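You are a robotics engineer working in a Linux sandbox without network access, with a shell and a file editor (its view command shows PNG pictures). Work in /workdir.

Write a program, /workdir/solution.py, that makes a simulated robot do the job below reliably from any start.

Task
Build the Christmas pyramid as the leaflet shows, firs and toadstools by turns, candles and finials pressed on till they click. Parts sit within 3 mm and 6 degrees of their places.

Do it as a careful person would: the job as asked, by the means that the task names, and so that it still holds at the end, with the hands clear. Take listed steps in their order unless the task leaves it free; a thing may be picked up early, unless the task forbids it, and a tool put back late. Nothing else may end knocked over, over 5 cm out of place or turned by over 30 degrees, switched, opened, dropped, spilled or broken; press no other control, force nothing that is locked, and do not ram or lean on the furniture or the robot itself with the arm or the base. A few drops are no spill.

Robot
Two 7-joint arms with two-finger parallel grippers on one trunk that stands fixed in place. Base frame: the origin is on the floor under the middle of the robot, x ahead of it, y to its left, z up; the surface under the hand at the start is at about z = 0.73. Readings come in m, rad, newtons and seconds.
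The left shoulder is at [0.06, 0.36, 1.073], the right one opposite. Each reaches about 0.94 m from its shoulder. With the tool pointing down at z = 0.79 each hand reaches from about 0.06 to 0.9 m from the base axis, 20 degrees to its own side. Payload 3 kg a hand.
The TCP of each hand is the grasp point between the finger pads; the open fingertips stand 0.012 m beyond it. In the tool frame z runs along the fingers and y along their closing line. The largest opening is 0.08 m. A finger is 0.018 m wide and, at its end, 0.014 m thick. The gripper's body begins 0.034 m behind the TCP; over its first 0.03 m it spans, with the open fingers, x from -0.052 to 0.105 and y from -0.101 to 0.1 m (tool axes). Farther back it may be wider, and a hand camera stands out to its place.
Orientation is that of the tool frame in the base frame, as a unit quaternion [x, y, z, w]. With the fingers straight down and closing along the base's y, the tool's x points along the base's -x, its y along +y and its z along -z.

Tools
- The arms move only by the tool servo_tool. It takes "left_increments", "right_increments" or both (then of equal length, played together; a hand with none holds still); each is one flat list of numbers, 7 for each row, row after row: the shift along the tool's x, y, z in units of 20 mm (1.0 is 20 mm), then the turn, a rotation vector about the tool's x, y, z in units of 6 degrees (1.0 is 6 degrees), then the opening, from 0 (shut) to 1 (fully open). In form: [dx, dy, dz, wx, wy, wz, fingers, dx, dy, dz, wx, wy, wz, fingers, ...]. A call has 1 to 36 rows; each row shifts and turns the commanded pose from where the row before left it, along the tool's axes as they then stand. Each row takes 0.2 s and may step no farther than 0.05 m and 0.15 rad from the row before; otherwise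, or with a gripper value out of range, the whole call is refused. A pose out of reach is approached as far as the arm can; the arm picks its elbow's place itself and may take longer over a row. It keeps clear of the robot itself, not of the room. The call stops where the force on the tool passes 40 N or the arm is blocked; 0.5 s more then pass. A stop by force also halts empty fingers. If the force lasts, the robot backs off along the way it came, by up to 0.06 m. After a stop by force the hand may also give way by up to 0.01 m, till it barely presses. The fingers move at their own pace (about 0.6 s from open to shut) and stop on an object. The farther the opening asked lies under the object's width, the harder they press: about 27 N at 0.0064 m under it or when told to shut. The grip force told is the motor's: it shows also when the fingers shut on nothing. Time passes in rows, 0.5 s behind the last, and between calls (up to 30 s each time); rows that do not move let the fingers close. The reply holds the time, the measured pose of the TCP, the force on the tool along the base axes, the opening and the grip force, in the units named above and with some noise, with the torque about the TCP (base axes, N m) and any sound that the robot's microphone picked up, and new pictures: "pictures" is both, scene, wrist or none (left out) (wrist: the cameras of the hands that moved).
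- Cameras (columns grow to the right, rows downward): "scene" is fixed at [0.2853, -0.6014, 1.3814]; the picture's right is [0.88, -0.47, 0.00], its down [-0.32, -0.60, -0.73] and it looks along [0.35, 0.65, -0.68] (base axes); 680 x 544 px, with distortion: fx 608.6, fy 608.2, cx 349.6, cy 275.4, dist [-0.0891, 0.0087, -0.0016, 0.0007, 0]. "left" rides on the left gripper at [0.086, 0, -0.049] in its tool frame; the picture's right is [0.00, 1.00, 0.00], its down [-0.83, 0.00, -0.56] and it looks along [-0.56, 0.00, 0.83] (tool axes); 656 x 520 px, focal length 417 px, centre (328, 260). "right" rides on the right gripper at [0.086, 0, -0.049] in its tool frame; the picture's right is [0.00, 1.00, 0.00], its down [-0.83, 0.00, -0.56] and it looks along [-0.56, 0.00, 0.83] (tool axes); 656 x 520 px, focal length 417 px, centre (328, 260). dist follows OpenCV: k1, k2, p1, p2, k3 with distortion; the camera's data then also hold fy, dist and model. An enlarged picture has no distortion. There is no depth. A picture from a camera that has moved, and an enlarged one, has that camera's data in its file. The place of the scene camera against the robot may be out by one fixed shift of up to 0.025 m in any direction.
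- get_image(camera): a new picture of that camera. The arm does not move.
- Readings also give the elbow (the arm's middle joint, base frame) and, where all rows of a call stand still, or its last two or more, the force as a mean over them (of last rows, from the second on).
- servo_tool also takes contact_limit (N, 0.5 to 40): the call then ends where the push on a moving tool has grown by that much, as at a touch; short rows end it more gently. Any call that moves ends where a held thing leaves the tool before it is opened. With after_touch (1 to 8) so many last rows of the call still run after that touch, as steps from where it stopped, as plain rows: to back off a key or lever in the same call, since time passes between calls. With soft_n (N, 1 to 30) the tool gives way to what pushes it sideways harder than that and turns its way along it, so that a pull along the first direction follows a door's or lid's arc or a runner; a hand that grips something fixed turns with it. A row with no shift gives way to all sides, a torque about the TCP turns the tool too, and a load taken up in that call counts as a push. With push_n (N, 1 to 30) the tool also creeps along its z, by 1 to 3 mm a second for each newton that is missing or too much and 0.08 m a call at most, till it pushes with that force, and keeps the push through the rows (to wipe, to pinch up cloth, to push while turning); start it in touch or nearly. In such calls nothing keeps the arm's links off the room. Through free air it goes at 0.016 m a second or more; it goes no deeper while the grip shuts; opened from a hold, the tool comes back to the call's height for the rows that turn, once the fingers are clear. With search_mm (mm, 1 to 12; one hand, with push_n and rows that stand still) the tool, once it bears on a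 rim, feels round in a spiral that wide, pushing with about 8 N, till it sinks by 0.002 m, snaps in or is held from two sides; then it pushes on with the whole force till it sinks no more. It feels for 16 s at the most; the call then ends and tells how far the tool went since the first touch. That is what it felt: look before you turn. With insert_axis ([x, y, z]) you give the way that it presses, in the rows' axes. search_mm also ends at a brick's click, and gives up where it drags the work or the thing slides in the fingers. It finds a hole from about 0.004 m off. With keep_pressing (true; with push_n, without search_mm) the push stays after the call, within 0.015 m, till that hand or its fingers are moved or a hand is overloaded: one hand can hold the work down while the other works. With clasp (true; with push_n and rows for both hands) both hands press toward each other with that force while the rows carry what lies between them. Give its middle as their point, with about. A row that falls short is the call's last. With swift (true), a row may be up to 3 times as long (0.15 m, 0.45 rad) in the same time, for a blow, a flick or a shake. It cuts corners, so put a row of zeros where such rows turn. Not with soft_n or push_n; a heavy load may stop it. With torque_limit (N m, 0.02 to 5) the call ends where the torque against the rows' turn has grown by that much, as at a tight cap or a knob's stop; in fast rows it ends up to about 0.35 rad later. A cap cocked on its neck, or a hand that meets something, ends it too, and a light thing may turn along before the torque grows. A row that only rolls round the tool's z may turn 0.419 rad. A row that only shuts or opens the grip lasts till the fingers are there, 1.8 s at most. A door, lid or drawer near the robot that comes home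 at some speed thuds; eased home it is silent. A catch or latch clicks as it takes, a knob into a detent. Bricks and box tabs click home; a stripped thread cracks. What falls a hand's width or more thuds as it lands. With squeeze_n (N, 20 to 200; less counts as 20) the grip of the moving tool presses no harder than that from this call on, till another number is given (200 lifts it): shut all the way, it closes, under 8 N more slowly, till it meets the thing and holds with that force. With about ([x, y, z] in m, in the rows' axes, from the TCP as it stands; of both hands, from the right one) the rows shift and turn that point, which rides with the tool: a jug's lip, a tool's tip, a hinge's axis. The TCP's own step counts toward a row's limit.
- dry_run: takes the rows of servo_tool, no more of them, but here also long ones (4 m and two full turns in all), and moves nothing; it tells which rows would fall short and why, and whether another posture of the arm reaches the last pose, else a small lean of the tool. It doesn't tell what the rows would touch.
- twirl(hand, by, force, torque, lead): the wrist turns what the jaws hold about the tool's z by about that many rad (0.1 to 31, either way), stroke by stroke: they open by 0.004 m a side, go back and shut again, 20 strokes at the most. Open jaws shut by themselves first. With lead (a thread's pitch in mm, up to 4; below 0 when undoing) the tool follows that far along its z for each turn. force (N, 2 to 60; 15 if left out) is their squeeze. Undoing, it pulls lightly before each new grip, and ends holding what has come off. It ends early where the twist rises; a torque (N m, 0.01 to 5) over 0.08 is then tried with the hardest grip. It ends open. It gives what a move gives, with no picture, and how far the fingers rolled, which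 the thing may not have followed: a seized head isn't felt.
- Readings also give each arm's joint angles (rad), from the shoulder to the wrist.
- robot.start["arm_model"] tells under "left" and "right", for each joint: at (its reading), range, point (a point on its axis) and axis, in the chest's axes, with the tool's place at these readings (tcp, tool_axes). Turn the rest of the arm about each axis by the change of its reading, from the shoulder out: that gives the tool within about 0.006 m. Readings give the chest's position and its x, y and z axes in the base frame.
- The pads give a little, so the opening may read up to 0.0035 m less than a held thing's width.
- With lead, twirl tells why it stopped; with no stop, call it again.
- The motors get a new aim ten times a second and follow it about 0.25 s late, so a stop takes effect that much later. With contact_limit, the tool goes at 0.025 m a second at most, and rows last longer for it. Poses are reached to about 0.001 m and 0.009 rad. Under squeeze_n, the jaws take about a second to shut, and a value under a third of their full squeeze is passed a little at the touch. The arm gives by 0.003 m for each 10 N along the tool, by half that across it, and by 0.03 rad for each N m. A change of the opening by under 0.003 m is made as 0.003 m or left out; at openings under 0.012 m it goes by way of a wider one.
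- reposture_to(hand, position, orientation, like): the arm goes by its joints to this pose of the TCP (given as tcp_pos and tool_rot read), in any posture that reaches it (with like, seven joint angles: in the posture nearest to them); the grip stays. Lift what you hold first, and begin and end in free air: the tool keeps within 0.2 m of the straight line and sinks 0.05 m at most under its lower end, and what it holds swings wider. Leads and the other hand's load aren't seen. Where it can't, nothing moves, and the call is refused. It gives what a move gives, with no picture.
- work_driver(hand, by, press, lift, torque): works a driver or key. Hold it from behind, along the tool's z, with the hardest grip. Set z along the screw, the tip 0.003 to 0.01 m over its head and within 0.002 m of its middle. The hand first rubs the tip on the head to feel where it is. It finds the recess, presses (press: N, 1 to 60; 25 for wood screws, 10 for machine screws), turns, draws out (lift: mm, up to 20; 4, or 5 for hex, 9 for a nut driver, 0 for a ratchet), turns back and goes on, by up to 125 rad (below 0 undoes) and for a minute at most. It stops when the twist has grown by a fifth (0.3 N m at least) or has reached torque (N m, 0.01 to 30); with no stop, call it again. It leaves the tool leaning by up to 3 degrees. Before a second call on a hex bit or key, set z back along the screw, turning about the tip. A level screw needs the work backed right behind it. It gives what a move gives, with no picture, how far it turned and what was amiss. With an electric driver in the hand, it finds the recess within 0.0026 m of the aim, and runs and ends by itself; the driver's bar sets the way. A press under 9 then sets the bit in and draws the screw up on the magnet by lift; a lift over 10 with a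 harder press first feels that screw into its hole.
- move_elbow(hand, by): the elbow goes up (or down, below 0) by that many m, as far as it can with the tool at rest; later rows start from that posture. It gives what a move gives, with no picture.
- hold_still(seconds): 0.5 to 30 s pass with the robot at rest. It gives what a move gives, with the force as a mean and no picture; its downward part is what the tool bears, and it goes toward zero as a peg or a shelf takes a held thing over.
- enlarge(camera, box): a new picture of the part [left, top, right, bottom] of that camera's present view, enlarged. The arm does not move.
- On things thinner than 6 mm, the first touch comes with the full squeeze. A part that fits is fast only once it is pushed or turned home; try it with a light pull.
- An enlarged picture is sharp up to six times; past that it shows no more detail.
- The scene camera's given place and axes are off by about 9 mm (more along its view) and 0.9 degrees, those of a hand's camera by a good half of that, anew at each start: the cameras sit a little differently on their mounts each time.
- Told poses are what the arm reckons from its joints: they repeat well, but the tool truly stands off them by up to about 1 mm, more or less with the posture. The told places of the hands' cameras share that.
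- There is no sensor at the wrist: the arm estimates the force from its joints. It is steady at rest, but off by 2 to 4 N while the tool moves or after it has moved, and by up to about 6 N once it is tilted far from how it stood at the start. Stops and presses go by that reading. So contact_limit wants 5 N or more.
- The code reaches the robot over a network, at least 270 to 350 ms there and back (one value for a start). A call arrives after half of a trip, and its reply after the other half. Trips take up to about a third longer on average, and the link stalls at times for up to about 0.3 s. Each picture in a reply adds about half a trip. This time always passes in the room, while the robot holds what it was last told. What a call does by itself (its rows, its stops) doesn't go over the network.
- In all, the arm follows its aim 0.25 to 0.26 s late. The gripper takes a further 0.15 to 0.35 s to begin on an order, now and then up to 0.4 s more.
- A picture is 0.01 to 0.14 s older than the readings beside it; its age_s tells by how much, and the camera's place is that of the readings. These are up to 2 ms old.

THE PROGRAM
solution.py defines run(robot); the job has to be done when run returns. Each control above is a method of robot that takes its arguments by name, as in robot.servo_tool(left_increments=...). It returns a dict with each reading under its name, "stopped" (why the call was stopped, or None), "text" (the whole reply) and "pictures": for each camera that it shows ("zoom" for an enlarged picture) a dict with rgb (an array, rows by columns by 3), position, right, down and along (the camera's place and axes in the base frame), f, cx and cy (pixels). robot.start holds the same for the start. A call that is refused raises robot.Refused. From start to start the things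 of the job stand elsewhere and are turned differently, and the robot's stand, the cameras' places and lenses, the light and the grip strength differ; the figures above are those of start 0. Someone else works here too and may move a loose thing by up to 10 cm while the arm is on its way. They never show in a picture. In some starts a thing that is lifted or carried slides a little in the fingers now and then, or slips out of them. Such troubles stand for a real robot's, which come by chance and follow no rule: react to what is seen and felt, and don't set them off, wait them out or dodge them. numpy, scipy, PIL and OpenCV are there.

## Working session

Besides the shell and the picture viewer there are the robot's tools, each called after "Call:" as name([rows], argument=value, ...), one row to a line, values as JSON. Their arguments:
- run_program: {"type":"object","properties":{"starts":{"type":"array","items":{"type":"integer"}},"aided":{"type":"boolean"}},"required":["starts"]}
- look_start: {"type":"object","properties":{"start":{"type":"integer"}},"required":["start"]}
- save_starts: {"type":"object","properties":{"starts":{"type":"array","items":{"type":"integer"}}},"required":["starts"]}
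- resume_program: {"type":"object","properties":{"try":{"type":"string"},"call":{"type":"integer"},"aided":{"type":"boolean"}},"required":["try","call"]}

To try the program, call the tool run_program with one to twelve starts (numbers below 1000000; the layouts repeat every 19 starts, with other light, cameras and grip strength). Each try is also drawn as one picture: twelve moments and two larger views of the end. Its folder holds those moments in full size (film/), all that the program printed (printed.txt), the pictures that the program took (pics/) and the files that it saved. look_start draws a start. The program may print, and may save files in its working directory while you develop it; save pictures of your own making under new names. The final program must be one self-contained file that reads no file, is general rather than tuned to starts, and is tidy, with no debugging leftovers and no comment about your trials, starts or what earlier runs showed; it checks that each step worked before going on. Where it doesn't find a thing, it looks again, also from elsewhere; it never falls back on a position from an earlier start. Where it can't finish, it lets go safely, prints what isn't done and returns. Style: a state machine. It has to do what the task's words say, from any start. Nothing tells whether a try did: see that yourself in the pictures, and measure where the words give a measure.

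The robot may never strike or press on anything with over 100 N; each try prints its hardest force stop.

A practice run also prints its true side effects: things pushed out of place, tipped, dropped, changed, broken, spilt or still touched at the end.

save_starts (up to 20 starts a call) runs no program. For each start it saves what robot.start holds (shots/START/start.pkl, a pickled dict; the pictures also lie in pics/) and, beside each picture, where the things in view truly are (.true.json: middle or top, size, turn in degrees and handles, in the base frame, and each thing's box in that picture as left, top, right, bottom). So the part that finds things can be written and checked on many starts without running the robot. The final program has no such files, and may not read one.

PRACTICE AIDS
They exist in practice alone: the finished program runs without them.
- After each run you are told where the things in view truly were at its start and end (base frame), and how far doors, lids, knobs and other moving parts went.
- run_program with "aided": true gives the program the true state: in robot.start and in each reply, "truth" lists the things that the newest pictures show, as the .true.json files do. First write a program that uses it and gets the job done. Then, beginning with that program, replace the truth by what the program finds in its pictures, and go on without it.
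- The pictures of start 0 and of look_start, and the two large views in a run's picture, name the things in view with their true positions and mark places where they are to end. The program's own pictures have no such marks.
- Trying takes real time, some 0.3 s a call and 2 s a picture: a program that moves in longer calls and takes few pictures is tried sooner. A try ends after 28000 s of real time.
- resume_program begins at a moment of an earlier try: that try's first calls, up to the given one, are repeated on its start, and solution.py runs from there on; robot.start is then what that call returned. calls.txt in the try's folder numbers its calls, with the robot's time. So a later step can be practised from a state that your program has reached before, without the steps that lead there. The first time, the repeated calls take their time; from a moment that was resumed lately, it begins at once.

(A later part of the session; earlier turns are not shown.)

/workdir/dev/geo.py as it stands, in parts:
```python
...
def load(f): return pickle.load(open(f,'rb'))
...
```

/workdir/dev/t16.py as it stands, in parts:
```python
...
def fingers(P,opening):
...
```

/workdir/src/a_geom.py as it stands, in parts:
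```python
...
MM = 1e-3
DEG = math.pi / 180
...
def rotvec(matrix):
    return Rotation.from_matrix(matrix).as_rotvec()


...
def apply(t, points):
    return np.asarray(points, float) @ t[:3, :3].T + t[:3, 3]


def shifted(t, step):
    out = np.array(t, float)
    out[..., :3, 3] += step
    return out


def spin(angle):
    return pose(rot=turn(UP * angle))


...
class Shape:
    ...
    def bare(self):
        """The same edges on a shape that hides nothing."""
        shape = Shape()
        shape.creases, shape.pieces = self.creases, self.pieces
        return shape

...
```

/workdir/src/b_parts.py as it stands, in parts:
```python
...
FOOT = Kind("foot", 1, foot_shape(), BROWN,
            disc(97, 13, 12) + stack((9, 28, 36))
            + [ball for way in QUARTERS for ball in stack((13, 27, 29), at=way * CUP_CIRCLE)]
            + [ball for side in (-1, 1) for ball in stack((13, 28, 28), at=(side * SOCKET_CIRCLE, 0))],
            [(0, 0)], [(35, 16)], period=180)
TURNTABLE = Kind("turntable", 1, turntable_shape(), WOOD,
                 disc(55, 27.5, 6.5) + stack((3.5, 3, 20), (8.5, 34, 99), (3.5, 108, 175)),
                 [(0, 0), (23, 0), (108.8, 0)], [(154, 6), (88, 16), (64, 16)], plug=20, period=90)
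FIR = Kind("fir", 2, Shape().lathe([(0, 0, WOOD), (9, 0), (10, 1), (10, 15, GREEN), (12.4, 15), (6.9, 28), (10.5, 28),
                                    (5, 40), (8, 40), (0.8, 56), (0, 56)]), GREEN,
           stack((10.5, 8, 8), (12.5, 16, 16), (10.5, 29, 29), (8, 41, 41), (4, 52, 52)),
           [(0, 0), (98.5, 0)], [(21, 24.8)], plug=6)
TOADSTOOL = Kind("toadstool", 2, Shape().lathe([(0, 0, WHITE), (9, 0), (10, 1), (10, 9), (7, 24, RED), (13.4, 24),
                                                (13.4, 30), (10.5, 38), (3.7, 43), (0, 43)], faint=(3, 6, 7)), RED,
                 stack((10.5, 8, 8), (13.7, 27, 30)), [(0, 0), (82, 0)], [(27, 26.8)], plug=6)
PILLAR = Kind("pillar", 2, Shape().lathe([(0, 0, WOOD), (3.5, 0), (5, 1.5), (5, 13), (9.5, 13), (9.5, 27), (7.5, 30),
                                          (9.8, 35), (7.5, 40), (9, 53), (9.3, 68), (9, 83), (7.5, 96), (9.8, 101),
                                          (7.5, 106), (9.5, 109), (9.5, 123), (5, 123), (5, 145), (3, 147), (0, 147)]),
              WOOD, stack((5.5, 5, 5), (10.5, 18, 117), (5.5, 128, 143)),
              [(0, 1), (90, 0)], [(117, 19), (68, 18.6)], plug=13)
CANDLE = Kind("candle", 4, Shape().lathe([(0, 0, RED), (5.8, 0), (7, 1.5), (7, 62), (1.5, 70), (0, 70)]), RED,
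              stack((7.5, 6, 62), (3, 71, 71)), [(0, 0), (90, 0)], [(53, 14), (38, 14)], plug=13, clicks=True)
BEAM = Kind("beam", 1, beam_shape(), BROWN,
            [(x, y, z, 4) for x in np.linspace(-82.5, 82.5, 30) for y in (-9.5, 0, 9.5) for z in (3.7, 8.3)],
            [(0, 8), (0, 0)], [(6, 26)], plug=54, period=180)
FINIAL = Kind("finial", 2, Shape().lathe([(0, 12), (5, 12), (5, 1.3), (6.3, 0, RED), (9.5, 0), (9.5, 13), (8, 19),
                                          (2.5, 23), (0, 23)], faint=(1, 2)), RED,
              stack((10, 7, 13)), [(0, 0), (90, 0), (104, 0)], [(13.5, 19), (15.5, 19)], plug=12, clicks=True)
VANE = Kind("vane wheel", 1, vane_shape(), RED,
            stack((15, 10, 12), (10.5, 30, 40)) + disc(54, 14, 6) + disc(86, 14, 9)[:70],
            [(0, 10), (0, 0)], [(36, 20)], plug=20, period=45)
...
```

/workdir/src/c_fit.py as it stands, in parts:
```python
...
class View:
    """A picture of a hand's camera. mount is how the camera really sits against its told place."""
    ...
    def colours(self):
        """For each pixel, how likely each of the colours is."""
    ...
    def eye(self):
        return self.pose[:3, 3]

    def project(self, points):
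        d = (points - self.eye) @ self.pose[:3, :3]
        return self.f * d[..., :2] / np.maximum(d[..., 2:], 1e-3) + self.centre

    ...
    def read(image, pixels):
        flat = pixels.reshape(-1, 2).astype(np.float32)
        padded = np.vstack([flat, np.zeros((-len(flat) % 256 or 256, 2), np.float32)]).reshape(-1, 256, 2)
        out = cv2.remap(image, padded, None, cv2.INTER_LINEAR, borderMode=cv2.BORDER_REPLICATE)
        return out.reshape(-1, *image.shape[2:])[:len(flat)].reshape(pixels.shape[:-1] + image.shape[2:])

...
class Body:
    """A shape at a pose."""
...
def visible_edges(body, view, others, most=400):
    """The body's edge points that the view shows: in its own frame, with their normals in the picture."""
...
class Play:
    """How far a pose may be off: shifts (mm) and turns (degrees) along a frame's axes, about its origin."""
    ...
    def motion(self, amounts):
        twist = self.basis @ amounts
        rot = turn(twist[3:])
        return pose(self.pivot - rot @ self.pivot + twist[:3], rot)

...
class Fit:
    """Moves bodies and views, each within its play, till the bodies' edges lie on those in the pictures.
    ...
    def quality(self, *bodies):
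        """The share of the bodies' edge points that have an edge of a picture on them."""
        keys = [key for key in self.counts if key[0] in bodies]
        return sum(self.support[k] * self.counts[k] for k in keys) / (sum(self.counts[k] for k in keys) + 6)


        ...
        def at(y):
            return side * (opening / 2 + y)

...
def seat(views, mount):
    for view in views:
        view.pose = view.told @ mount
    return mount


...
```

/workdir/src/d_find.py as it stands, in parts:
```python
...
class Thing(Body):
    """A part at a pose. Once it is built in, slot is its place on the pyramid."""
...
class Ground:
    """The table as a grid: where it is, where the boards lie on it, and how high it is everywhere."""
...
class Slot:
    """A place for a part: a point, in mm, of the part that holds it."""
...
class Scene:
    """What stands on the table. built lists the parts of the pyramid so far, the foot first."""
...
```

View /workdir/view/a.png

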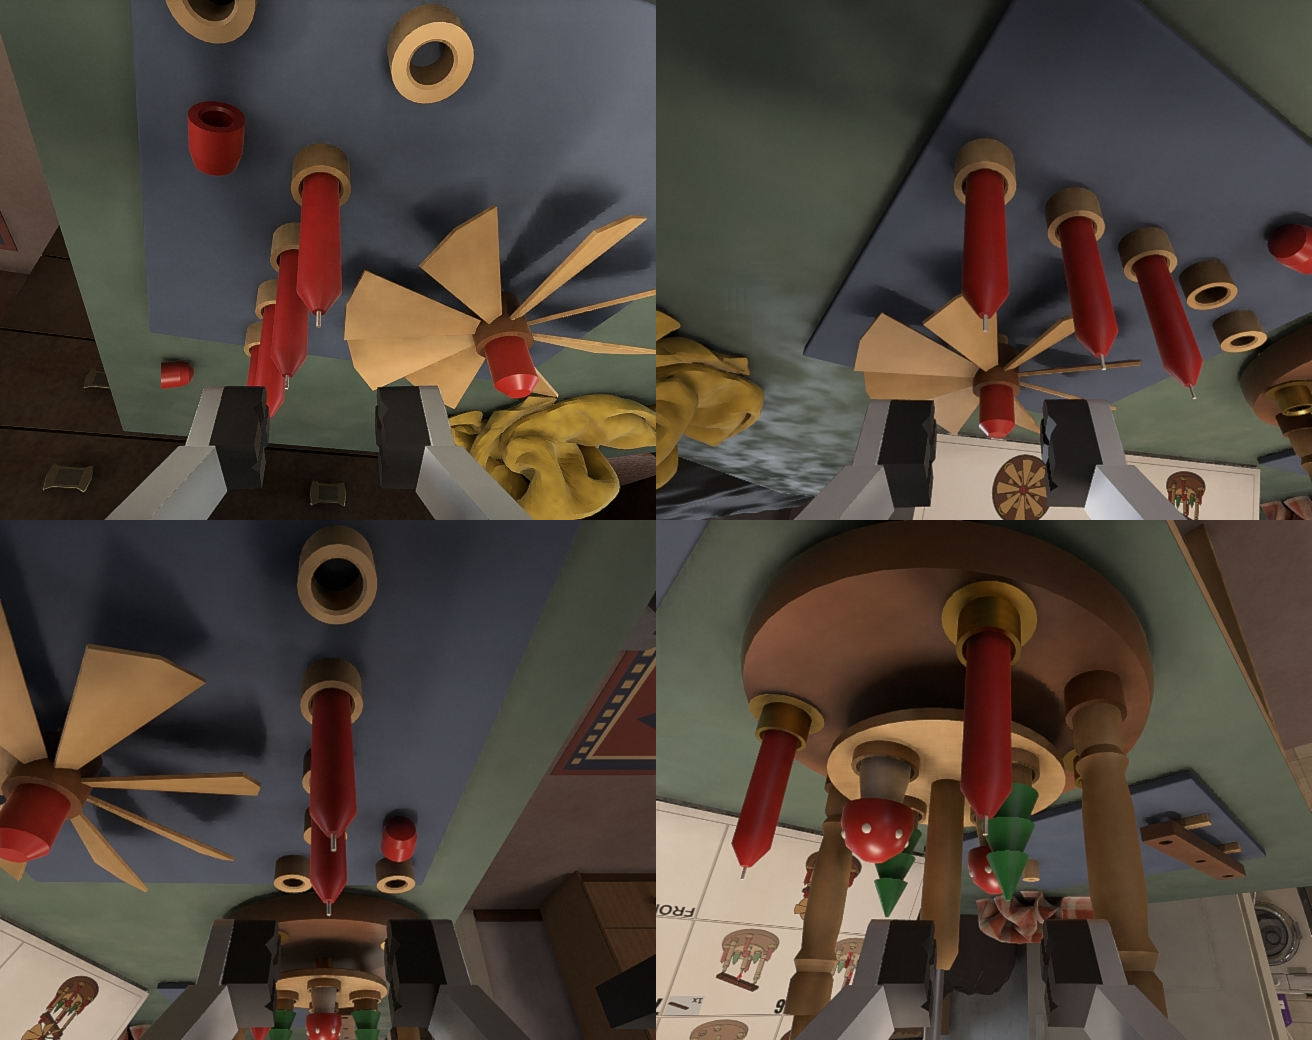

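```bash
cd /workdir && grep -n "#25[0-9] \|#24[0-9] swing\|#26[0-9] swing" runs/010_start12/log.txt | cut -c1-420; python3 - <<'E'
import pickle,cv2,numpy as np
ims=[]
for n in (93,95,96,97):
    d=pickle.load(open('runs/010_start12/v%03d.pkl'%n,'rb')); ims.append(cv2.imdecode(d['pic']['rgb'],1)[...,::-1])
    for x in d['truth']:
        if 'foot' in x['name']: print(n,d['call'],x)
cv2.imwrite('view/a.png',np.vstack([np.hstack(ims[:2]),np.hstack(ims[2:])]))
E
```

```text
642:   #242 swing l [ 610.    92.1 1085.6] qerr 0.07 open 13.0 
643:   #243 swing l [703.2 135.6 866.3] qerr 0.00 open 13.0 
666:   #250 servo l rows 9 lim 8 -> z 95.7 F [-2.2, 2.2, -0.5] open 13.2 stopped in row 6 (left hand): the force on the tool changed by as much as was asked; the commanded pose now lies on the row's line, as far along as the tool got 
669:   #251 servo l rows 2 lim None -> z 103.2 F [-1.0, 2.5, -0.2] open 13.2  
671:   #252 servo l rows 1 lim None -> z 103.1 F [-1.0, 2.5, -0.2] open 13.2  
674:   #253 servo l rows 2 lim 8 -> z 101.6 F [-0.2, 2.7, 0.6] open 13.2  
679:   #254 servo l rows 9 lim 8 -> z 95.4 F [-1.3, 2.1, -0.1] open 13.2 stopped in row 6 (left hand): the force on the tool changed by as much as was asked; the commanded pose now lies on the row's line, as far along as the tool got 
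685:   #255 servo l rows 6 lim None -> z 136.5 F [-0.5, 1.3, -1.3] open 13.2  
689:   #256 swing l [594.6 154.5 865.1] qerr 0.03 open 13.0 
691:   #257 servo l rows 1 lim None -> z 134.9 F [-0.7, 1.8, -0.5] open 13.0  
696:   #258 servo l rows 2 lim None -> z 134.9 F [-0.9, 1.8, -0.6] open 13.0  
700:   #259 swing l [584.1  65.4 902.4] qerr 0.01 open 13.0 
701:   #260 swing l [583.1  37.1 863.5] qerr 0.03 open 13.2 
712:   #263 swing l [ 610.9   83.3 1084.5] qerr 0.02 open 13.2 
713:   #264 swing l [699.2 130.9 865.9] qerr 0.02 open 13.2 
724:   #267 swing l [699.5 129.6 864.2] qerr 0.02 open 13.2 
93 249 {'name': 'pyramid foot', 'centre': [0.638, 0.091, 0.752], 'size': [0.192, 0.192, 0.044], 'yaw': -10.0, 'tilt': 0, 'foot_top_z': [0.73, 0.774]}
95 253 {'name': 'pyramid foot', 'centre': [0.638, 0.091, 0.752], 'size': [0.192, 0.192, 0.044], 'yaw': -10.0, 'tilt': 0, 'foot_top_z': [0.73, 0.774]}
96 257 {'name': 'pyramid foot', 'centre': [0.632, 0.097, 0.752], 'size': [0.192, 0.192, 0.044], 'yaw': -4.0, 'tilt': 0, 'foot_top_z': [0.73, 0.774]}
97 261 {'name': 'pyramid foot', 'centre': [0.631, 0.097, 0.752], 'size': [0.192, 0.192, 0.044], 'yaw': -4.0, 'tilt': 0, 'foot_top_z': [0.73, 0.774]}
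```

View /workdir/view/a.png

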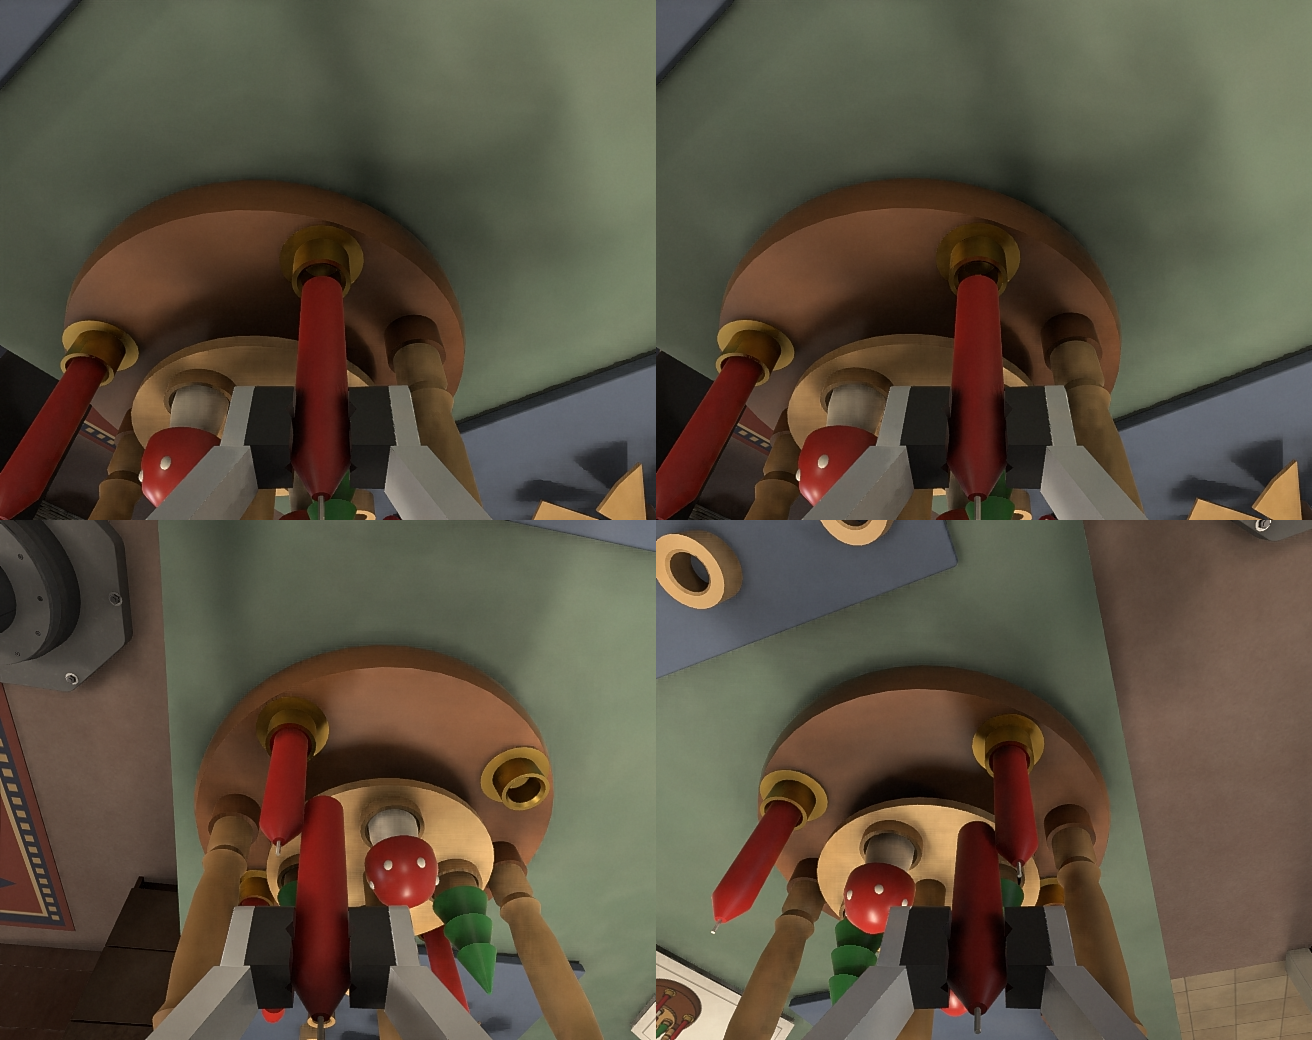

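```bash
cd /workdir && cat dev/geo.py && cat dev/t24.py && head -60 runs/010_start0/log.txt | grep -v swing | cut -c1-160
```

```text
import pickle,sys
for _f in ('a_geom','b_parts','c_fit'): exec(open(f'/workdir/src/{_f}.py').read())
np.set_printoptions(precision=3,suppress=True,linewidth=150)
def load(f): return pickle.load(open(f,'rb'))
def V(f,mount=np.eye(4)):
    p=load(f); v=View(p,p['state'][p['cam']+'_opening'],mount); v.name=f; v.truth=p['truth']; v.state=p['state']; return v
def draw(view,bodies,others=(),sc=1,col=(0,255,255)):
    im=cv2.resize(view.rgb[:,:,::-1],None,fx=sc,fy=sc,interpolation=cv2.INTER_CUBIC).copy()
    for b in bodies:
        l,n,_=visible_edges(b,view,list(bodies)+list(others),most=500)
        for u in (view.project(apply(b.pose,l))+.5)*sc-.5:
            x,y=int(round(u[0])),int(round(u[1]))
            im[y,x]=col
    return im
def tri(*obs):
    A=np.zeros((3,3)); b=np.zeros(3)
    for v,u in obs:
        d=unit(v.rays(np.array(u,float))); Pm=np.eye(3)-np.outer(d,d); A+=Pm; b+=Pm@v.eye
    return np.linalg.solve(A,b)
ML=pose(np.array([1.648,0.403,-7.667])*MM,turn(np.array([1.85,-3.254,1.961])*MM))
D='/workdir/runs/005_start12/'
def SV(run,name,mount=np.eye(4)):
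    p=load(f'/workdir/runs/{run}/{name}.pkl'); v=View(p['pic'],p['opening'],mount); v.truth=p['truth']; v.name=name; return v
KN={'pyramid foot':FOOT,'pyramid turntable':TURNTABLE,'little fir':FIR,'toadstool':TOADSTOOL,'cross beam':BEAM,'turned pillar':PILLAR,'vane wheel':VANE,'red finial':FINIAL,'pyramid candle':CANDLE}
RUNS=('008_start2','009_start25','009_start32','009_start53','009_start66')
def calibrated(run):
    out=[]
    for h in HANDS:
        vs=[SV(run,f'{h}{k}') for k in range(5)]
        t=[t for t in vs[0].truth if 'foot' in t['name']][0]
        b=Body(FOOT.shape,pose((*t['centre'][:2],.73))@spin(t['yaw']*DEG))
        seat_by_fingers(vs[:2]); M,q=seat_by_foot(vs[:2],b)
        for v in vs: v.pose=v.told@M; v.q=q
        out+=vs
    return out
exec(open('/workdir/dev/geo.py').read())
for _f in('e_arm','d_find','f_plan','g_hand','h_job'): exec(open(f'/workdir/src/{_f}.py').read())
import time,types
for run in RUNS[int(sys.argv[1]):int(sys.argv[2])]:
    vs=calibrated(run); t0=time.time(); S=Scene(Ground(vs)); S.take_stock(vs); S.ground.add_holders(vs,S.things); print(run,'%.1f'%(time.time()-t0),[k.name for k in S.missing()])
    T={(t['name'],*t['centre']):t for v in vs for t in v.truth if t['name'] in KN}.values(); out=[]
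    for th in S.things:
        c=apply(th.pose,th.kind.middle); tt=[t for t in T if KN[t['name']] is th.kind]
        if tt: t=min(tt,key=lambda t:norm(c-t['centre'])); out.append('%s %.2f %.1f/%.0f'%(th.kind.name[:3],th.score,norm(c-t['centre'])*1e3,math.acos(th.pose[2,2])/DEG-t['tilt']))
    print('  ',' | '.join(out))
    H=[Hand(types.SimpleNamespace(start=load('/workdir/shots/0/start.pkl')),h) for h in HANDS]; P=Planner(S,H); t0=time.time()
    c=P.foot_move(); c.thing.pose=c.goal.pose; S.built=[c.thing]; out=[]
    for kind in STEPS[1:]:
        for _ in range(4):
            c=P.next_move(kind)
            if not c: out.append(kind.name+' X'); break
            out.append('%s%s%s %.1f'%('@' if c.twist else '' if c.goal.slot else '~',kind.name[:3],c.pick.hand.name[0].upper(),c.cost))
            if c.twist: S.twist(c.twist); continue
            c.thing.pose=matched(c.thing.pose,c.goal.pose,kind.turned)
            if c.goal.slot: c.thing.slot=c.goal.slot; S.built.append(c.thing); break
        if not c: t=S.loose(kind)[0]; t.slot=S.slots(kind)[0]; t.pose=t.slot.pose; S.built.append(t)
    print('  ',' | '.join(out),'%.1f'%(time.time()-t0))
    cv2.imwrite(f'/workdir/view/g_{run}.png',np.uint8((S.ground.ceiling-.73)*8000+S.ground.table*50)[60:260,120:600])
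ORIENT t=0 call 0 view 2
SURVEY t=0 call 0 view 2
     turntable 0.68 [718.8 285.8 743.3] axis [ 0.2 -0.1 10. ] err [ 0.1 -4.7  3.3] tilt 1/0 z0 10
     vane wheel 0.83 [ 703.6 -224.9  750. ] axis [ 0.  0. 10.] err [0.6 0.1 0.5] tilt 0/0 z0 20
     pillar 0.82 [ 546.6 -114.9  741. ] axis [ 0.  0. 10.] err [1.6 0.1 0.5] tilt 0/0 z0 11
     pillar 0.84 [ 611.8 -114.5  741. ] axis [ 0.  0. 10.] err [1.8 0.5 0.5] tilt 0/0 z0 11
     toadstool 0.84 [620.4 280.  743.6] axis [ 0.1  0.1 10. ] err [ 0.7 -4.8  4.1] tilt 1/0 z0 10
     toadstool 0.59 [813.7 651.4 748.5] axis [-2.2 -9.8  0. ] err [188.9 345.4 -12.4] tilt 90/0 z0 10
     candle 0.80 [ 591.9 -301.7  740. ] axis [ 0.  0. 10.] err [0.9 0.3 0. ] tilt 0/0 z0 10
     candle 0.78 [ 591.8 -257.8  740. ] axis [ 0.  0. 10.] err [0.8 0.2 0. ] tilt 0/0 z0 10
     candle 0.74 [ 592.5 -170.   740. ] axis [ 0.  0. 10.] err [1.5 0.  0. ] tilt 0/0 z0 10
     candle 0.75 [ 592.2 -214.1  740. ] axis [ 0.  0. 10.] err [ 1.2 -0.1  0. ] tilt 0/0 z0 10
     fir 0.79 [620.8 330.2 740. ] axis [ 0.  0. 10.] err [ 0.8 -4.8  0. ] tilt 0/0 z0 10
     fir 0.71 [628.2 447.4 726.7] axis [ 0.   0.2 10. ] err [ 2.3 -3.  -3.3] tilt 1/0 z0 0
     finial 0.65 [ 520.1 -208.3  750. ] axis [9.7 2.3 0.7] err [1.2 0.3 1.8] tilt 86/90 z0 10
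     finial 0.60 [ 561.9 -339.1  746.8] axis [-3.8 -9.3 -0.2] err [ 0.5 -1.8  7.5] tilt 91/104 z0 -4
   cpu 74.3
CHOOSE t=44 call 22 view 12
SEARCH t=44 call 22 view 12
    confirm turntable v[13, 14, 15, 16, 17, 18, 19, 20, 21, 22] score 0.67 moved [ 0.2 -0.1 -0.4]
    confirm vane wheel v[13, 14, 15, 16, 17, 18, 19, 20, 21, 22] score 0.84 moved [0.6 0.1 0.7]
    confirm pillar v[13, 14, 15, 16, 17, 18, 19, 20, 21, 22] score 0.73 moved [0.1 0.6 0.1]
    confirm pillar v[13, 14, 15, 16, 17, 18, 19, 20, 21, 22] score 0.85 moved [ 0.2 -0.  -0.3]
    confirm toadstool v[13, 14, 15, 16, 17, 18, 19, 20, 21, 22] score 0.83 moved [-0.   0.2 -0.2]
    confirm toadstool v[13, 14, 15, 16, 17, 18, 19, 20, 21, 22] score 0.47 moved [-0.1 -0.3  0.5]
    confirm candle v[13, 14, 15, 16, 17, 18, 19, 20, 21, 22] score 0.71 moved [-0.1  0.   0.8]
    confirm candle v[13, 14, 15, 16, 17, 18, 19, 20, 21, 22] score 0.78 moved [ 0.3 -0.1  1.6]
    confirm candle v[13, 14, 15, 16, 17, 18, 19, 20, 21, 22] score 0.73 moved [0.1 0.1 0.9]
    confirm candle v[13, 14, 15, 16, 17, 18, 19, 20, 21, 22] score 0.76 moved [0.2 0.1 0.6]
    confirm fir v[13, 14, 15, 16, 17, 18, 19, 20, 21, 22] score 0.79 moved [-0.1  0.1  2.8]
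    confirm fir v[13, 14, 15, 16, 17, 18, 19, 20, 21, 22] score 0.67 moved [-1.1 -0.3  1.7]
    confirm finial v[13, 14, 15, 16, 17, 18, 19, 20, 21, 22] score 0.80 moved [-0.2  0.  -1. ]
    confirm finial v[13, 14, 15, 16, 17, 18, 19, 20, 21, 22] score 0.56 moved [ 0.2 -0.1 -0.5]
    confirm turntable v[13, 14, 15, 16, 17, 18, 19, 20, 21, 22] score 0.66 moved [-0.4  0.2  2.8]
    confirm vane wheel v[13, 14, 15, 16, 17, 18, 19, 20, 21, 22] score 0.84 moved [0.1 0.1 0.7]
    confirm pillar v[13, 14, 15, 16, 17, 18, 19, 20, 21, 22] score 0.73 moved [-0.  -0.   0.2]
    confirm pillar v[13, 14, 15, 16, 17, 18, 19, 20, 21, 22] score 0.84 moved [ 0.   0.  -0.3]
```

```bash
cd /workdir && cat > dev/lib.py <<'E'
import pickle,sys,time,glob,zlib,types
for _f in ('a_geom','b_parts','c_fit','d_find','e_arm','f_plan','g_hand','h_job'): exec(open(f'/workdir/src/{_f}.py').read())
np.set_printoptions(precision=1,suppress=True,linewidth=170)
def load(f): return pickle.load(open(f,'rb'))
KN={'pyramid foot':FOOT,'pyramid turntable':TURNTABLE,'little fir':FIR,'toadstool':TOADSTOOL,'cross beam':BEAM,'turned pillar':PILLAR,'vane wheel':VANE,'red finial':FINIAL,'pyramid candle':CANDLE}
def RV(run,n,mount=None,cast=None):
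    d=load('/workdir/runs/%s/v%03d.pkl'%(run,n)); pic=dict(d['pic']); pic['rgb']=cv2.imdecode(pic['rgb'],1)
    v=View(pic,d['opening'],d['mount'] if mount is None else mount,d['cast'] if cast is None else cast); v.truth=d['truth']; v.n=n; v.call=d['call']; v.mount=d['mount']; return v
def draw(view,bodies,others=(),sc=1,col=(0,255,255)):
    im=cv2.resize(view.rgb[:,:,::-1],None,fx=sc,fy=sc,interpolation=cv2.INTER_CUBIC).copy()
    for b in bodies:
        l,n,_=visible_edges(b,view,list(bodies)+list(others),most=500)
        for u in (view.project(apply(b.pose,l))+.5)*sc-.5:
            x,y=int(round(u[0])),int(round(u[1]))
            if 0<=x<im.shape[1] and 0<=y<im.shape[0]: im[y,x]=col
    return im
def tile(ims,cols,f='/workdir/view/a.png',sc=1):
    ims=[cv2.resize(i,None,fx=sc,fy=sc,interpolation=cv2.INTER_AREA) for i in ims]; ims+=[ims[0]*0]*(-len(ims)%cols)
    cv2.imwrite(f,np.vstack([np.hstack(ims[i:i+cols]) for i in range(0,len(ims),cols)]))
PAL=np.array([(0,0,0),(0,0,255),(0,255,0),(80,200,255),(20,70,140),(255,255,255),(200,90,60),(70,110,70)],np.float32)
def classes(v): return np.uint8(v.colours@PAL)
def scene_of(run,snapfile):
    S=load(glob.glob('/workdir/runs/%s/%s*.pkl'%(run,snapfile))[0]); sc=Scene(Ground.__new__(Ground)); sc.ground.__dict__=pickle.loads(zlib.decompress(load('/workdir/runs/%s/ground.pkl'%run)))
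    K={k.name:k for k in Scene.KINDS}; sc.things=[Thing(K[n],p) for n,p,_,_ in S['things']]; sc.built=[sc.things[i] for i in S['built']]
    for t,(_,_,_,sl) in zip(sc.things,S['things']): t.slot=sl and Slot(sc.things[sl[0]],sl[1]/MM,sl[2])
    return sc,S
E
cat > dev/t30.py <<'E'
exec(open('/workdir/dev/lib.py').read())
vs=[RV('010_start0',n) for n in range(3,13)]
tile([v.rgb[...,::-1] for v in vs],4,sc=0.7); tile([classes(v) for v in vs],4,'/workdir/view/b.png',sc=0.7)
for v in vs: print(v.n,v.cast*100,v.mount[:3,3]*1e3,rotvec(v.mount[:3,:3])/DEG*10)
E
python3 dev/t30.py
```

```text
3 [ -4.8 -16.9] [0. 0. 0.] [0. 0. 0.]
4 [ -4.8 -17.1] [0. 0. 0.] [0. 0. 0.]
5 [ -4.8 -17. ] [3.6 4.7 7.5] [1.8 1.4 1.1]
6 [ -4.8 -17. ] [3.6 4.7 7.5] [1.8 1.4 1.1]
7 [ -4.8 -17. ] [3.6 4.7 7.5] [1.8 1.4 1.1]
8 [ -3.3 -17.7] [0. 0. 0.] [0. 0. 0.]
9 [ -3.2 -17.6] [0. 0. 0.] [0. 0. 0.]
10 [ -3.2 -17.7] [-0.4 -6.2 -1.5] [-1.4 -5.2  1.6]
11 [ -3.2 -17.7] [-0.4 -6.2 -1.5] [-1.4 -5.2  1.6]
12 [ -3.2 -17.7] [-0.4 -6.2 -1.5] [-1.4 -5.2  1.6]
```

View /workdir/view/a.png

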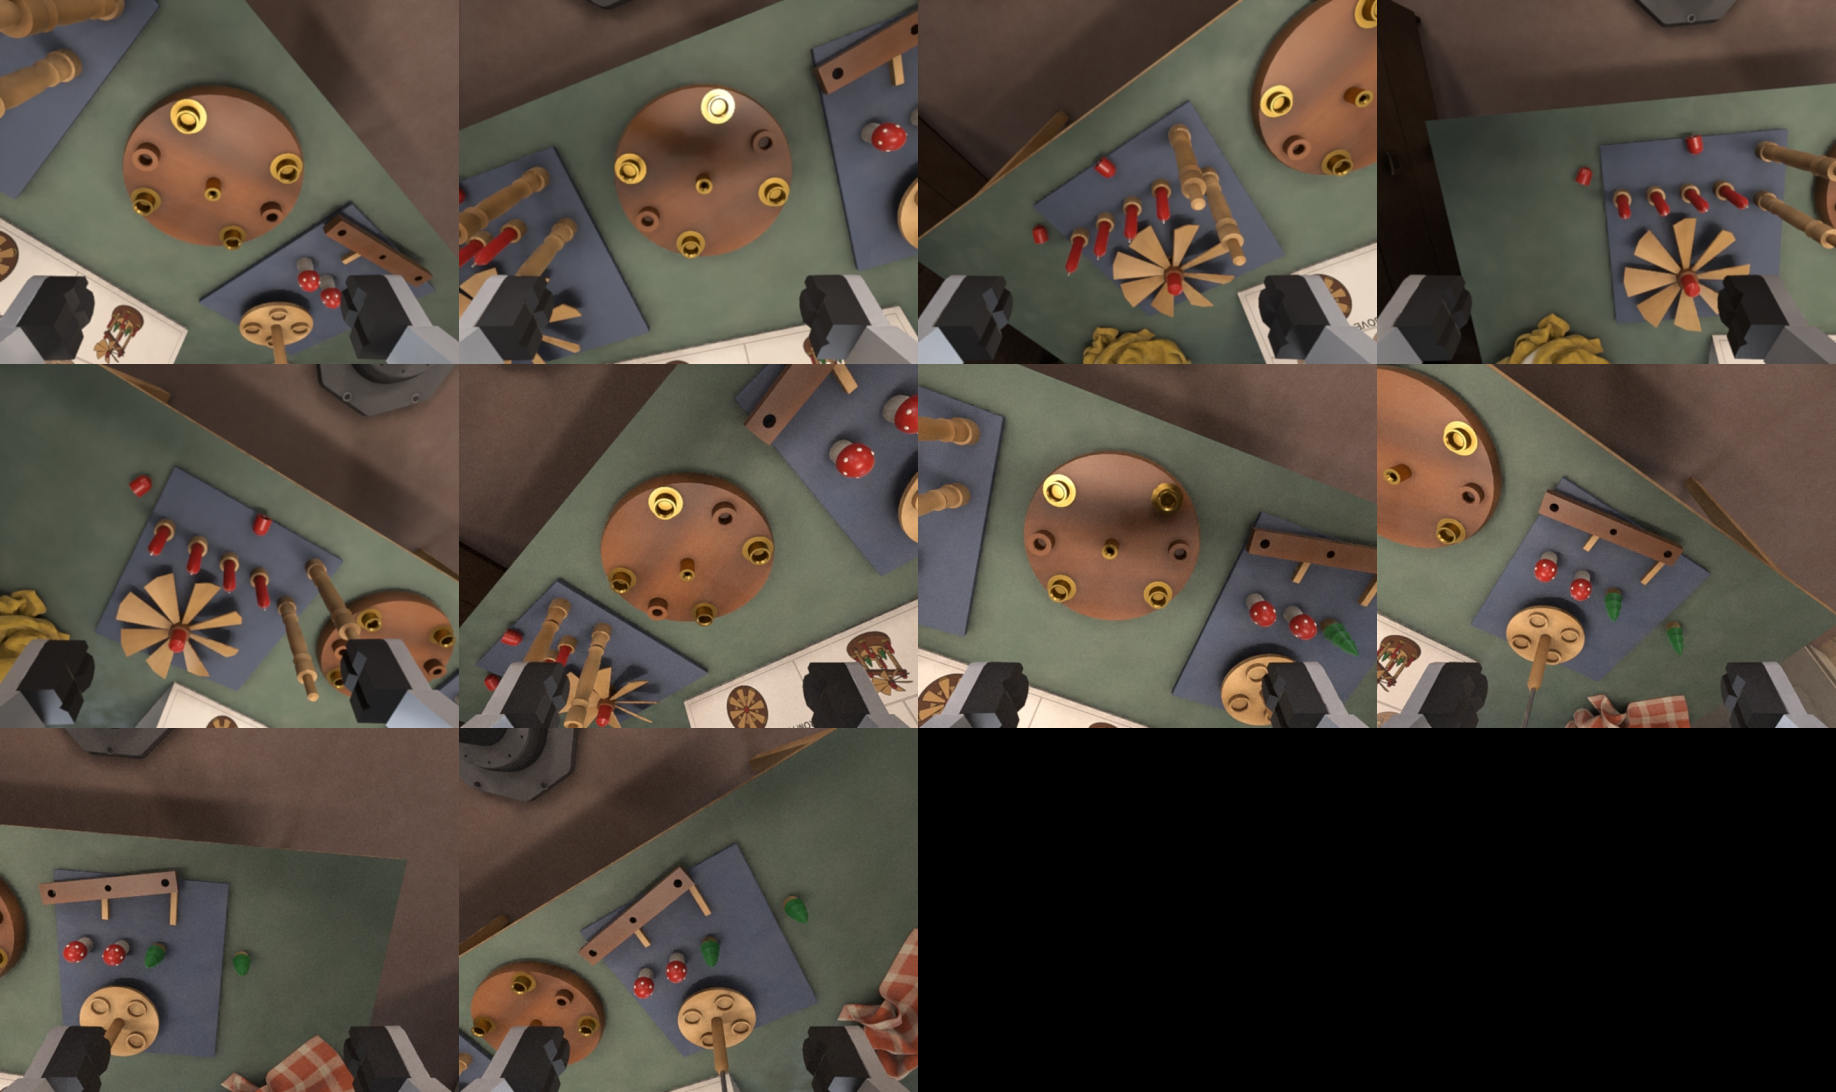

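View /workdir/view/b.png

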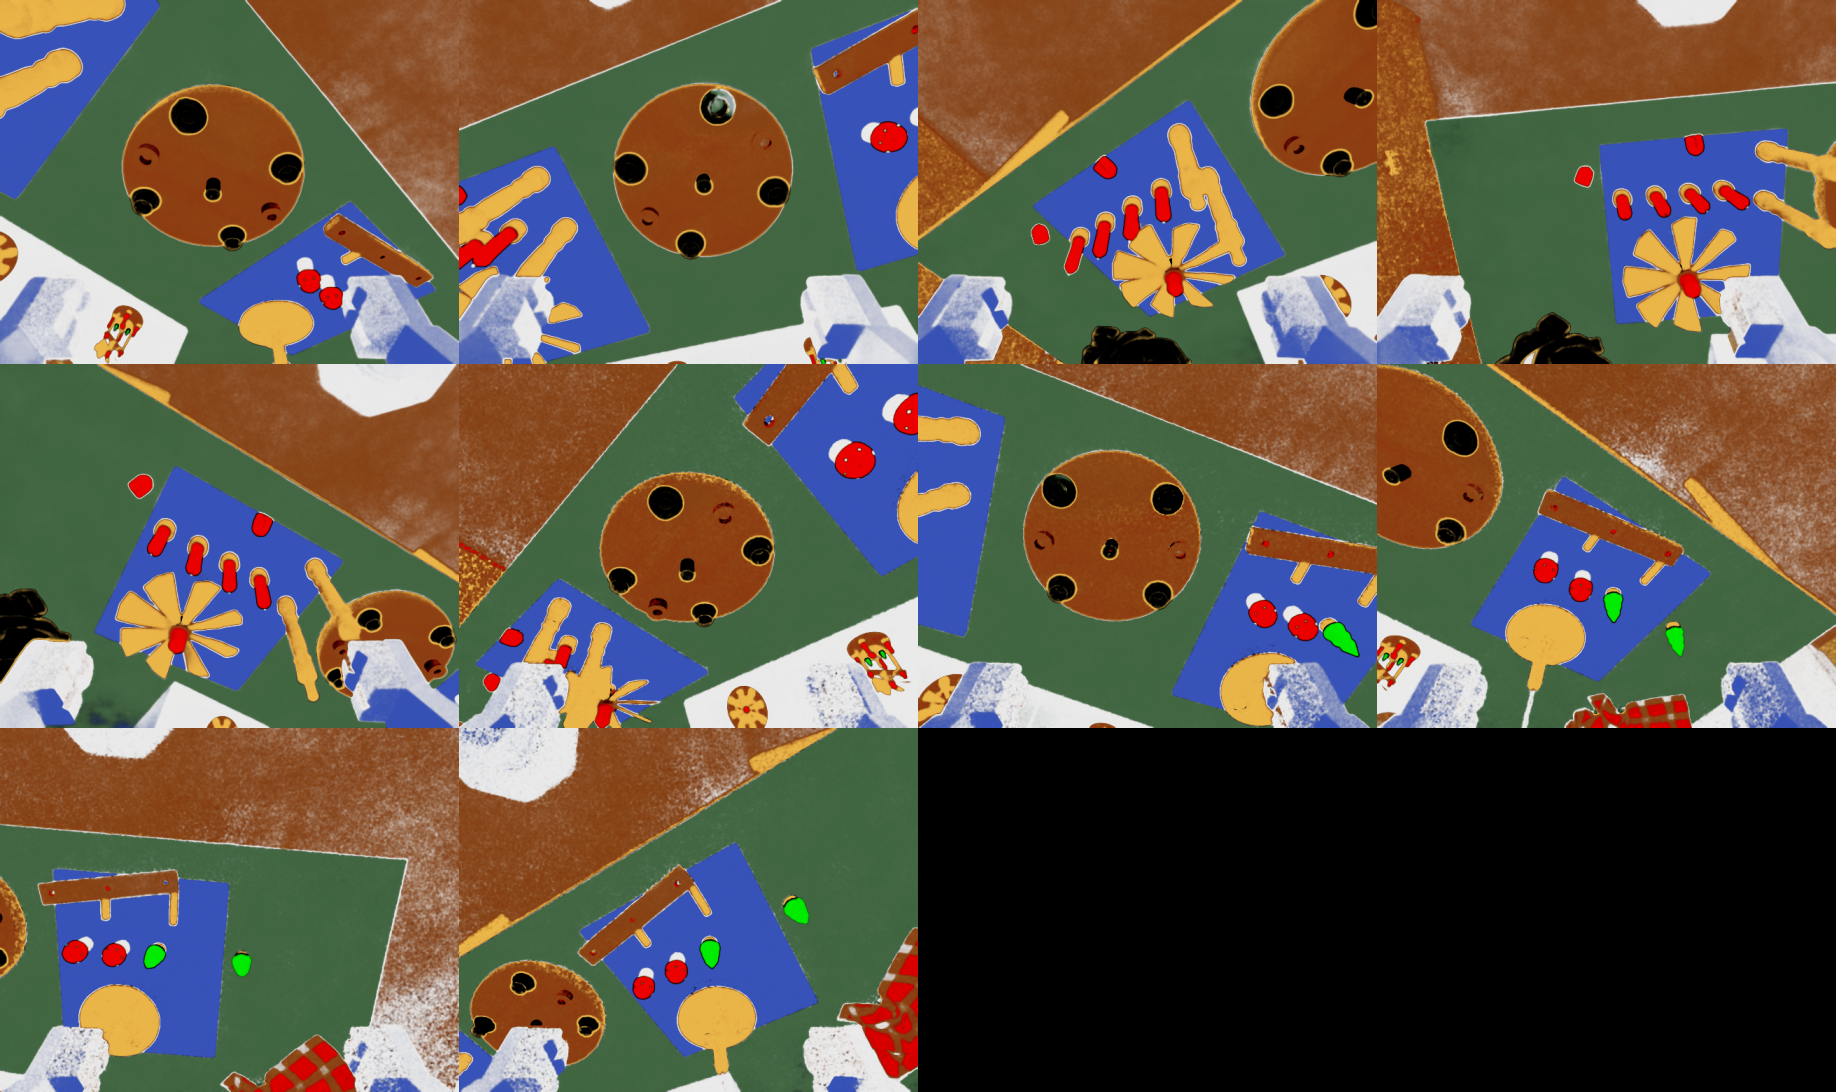

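```bash
cd /workdir && export OMP_NUM_THREADS=1 OPENBLAS_NUM_THREADS=1 && cat > dev/t31.py <<'E'
exec(open('/workdir/dev/lib.py').read())
print({tuple(p.keys()) for n in range(19) for c,p in load('shots/%d/start.pkl'%n)['pictures'].items() if c!='scene'})
run='010_start0'
vs=[RV(run,n) for n in range(3,13)]
T={(t['name'],*t['centre']):t for v in vs for t in v.truth if t['name'] in KN}.values()
def body(t):
    k=KN[t['name']]; at=spin(t['yaw']*DEG); at=shifted(at,np.array(t['centre'])-apply(at,k.middle)); at[2,3]=t['foot_top_z'][0]; return Thing(k,at)
B=[body(t) for t in T if t['tilt']<1 and KN[t['name']] in(FOOT,FIR,TOADSTOOL,BEAM,PILLAR,CANDLE)]
ims=[]
for h in (vs[:5],vs[5:]):
    M=h[2].mount; seat(h,M)
    ims+=[draw(v,B) for v in h[1:4]]
    pads={v:Body(v.fingers.shape.bare(),v.tool) for v in h}
    seating=Play(np.eye(4),4,0.6)
    plays=[(h,seating)]+[([v,p],Play(v.tool,0.5,0.06)) for v,p in pads.items()]
    f=Fit([(b,v) for v in h for b in B+[pads[v]]],plays,local=seating,reach=8*MM)
    M2=M@seating.motion(f.amounts[0]); print(M[:3,3]*1e3,rotvec(M[:3,:3])/DEG*10,'->',M2[:3,3]*1e3,rotvec(M2[:3,:3])/DEG*10,f.quality(*B),[round(f.quality(p),2) for p in pads.values()]); print(f.amounts)
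tile(ims,3)
E
python3 dev/t31.py
```

```text
{('position', 'right', 'down', 'along', 'f', 'cx', 'cy', 'age_s', 'rgb')}
[3.6 4.7 7.5] [1.8 1.4 1.1] -> [3.4 4.8 7.5] [2.  2.4 0.6] 0.8600832056054303 [0.9, 0.92, 0.94, 0.91, 0.94]
[[-0.1  0.  -0.   0.   0.2 -0.1]
 [ 3.8  0.4  0.4 -0.1  0.8  0.1]
 [ 2.6 -1.5  0.9  2.   0.6  0.2]
 [ 2.4 -0.6  0.1  2.7  0.7  0.4]
 [ 3.1 -3.1  0.9 -2.4 -1.6 -1.1]
 [ 4.   0.6 -0.1  0.8  0.9  0.8]]
[-0.4 -6.2 -1.5] [-1.4 -5.2  1.6] -> [-1.  -5.9 -1.7] [ 0.7 -2.2  1.1] 0.8766173752310537 [0.68, 0.7, 0.73, 0.73, 0.72]
[[-0.2  0.1 -0.   0.3  0.5 -0.1]
 [-2.6  5.8  5.3  0.1 -1.  -0. ]
 [-5.1  5.7  5.2 -0.7  0.6 -0.5]
 [-5.5  5.5  5.5 -1.7  0.8 -0.6]
 [-3.2  5.5  3.  -0.6  0.5 -1.3]
 [-2.8  5.3  4.7 -0.3 -0.1 -0.3]]
```

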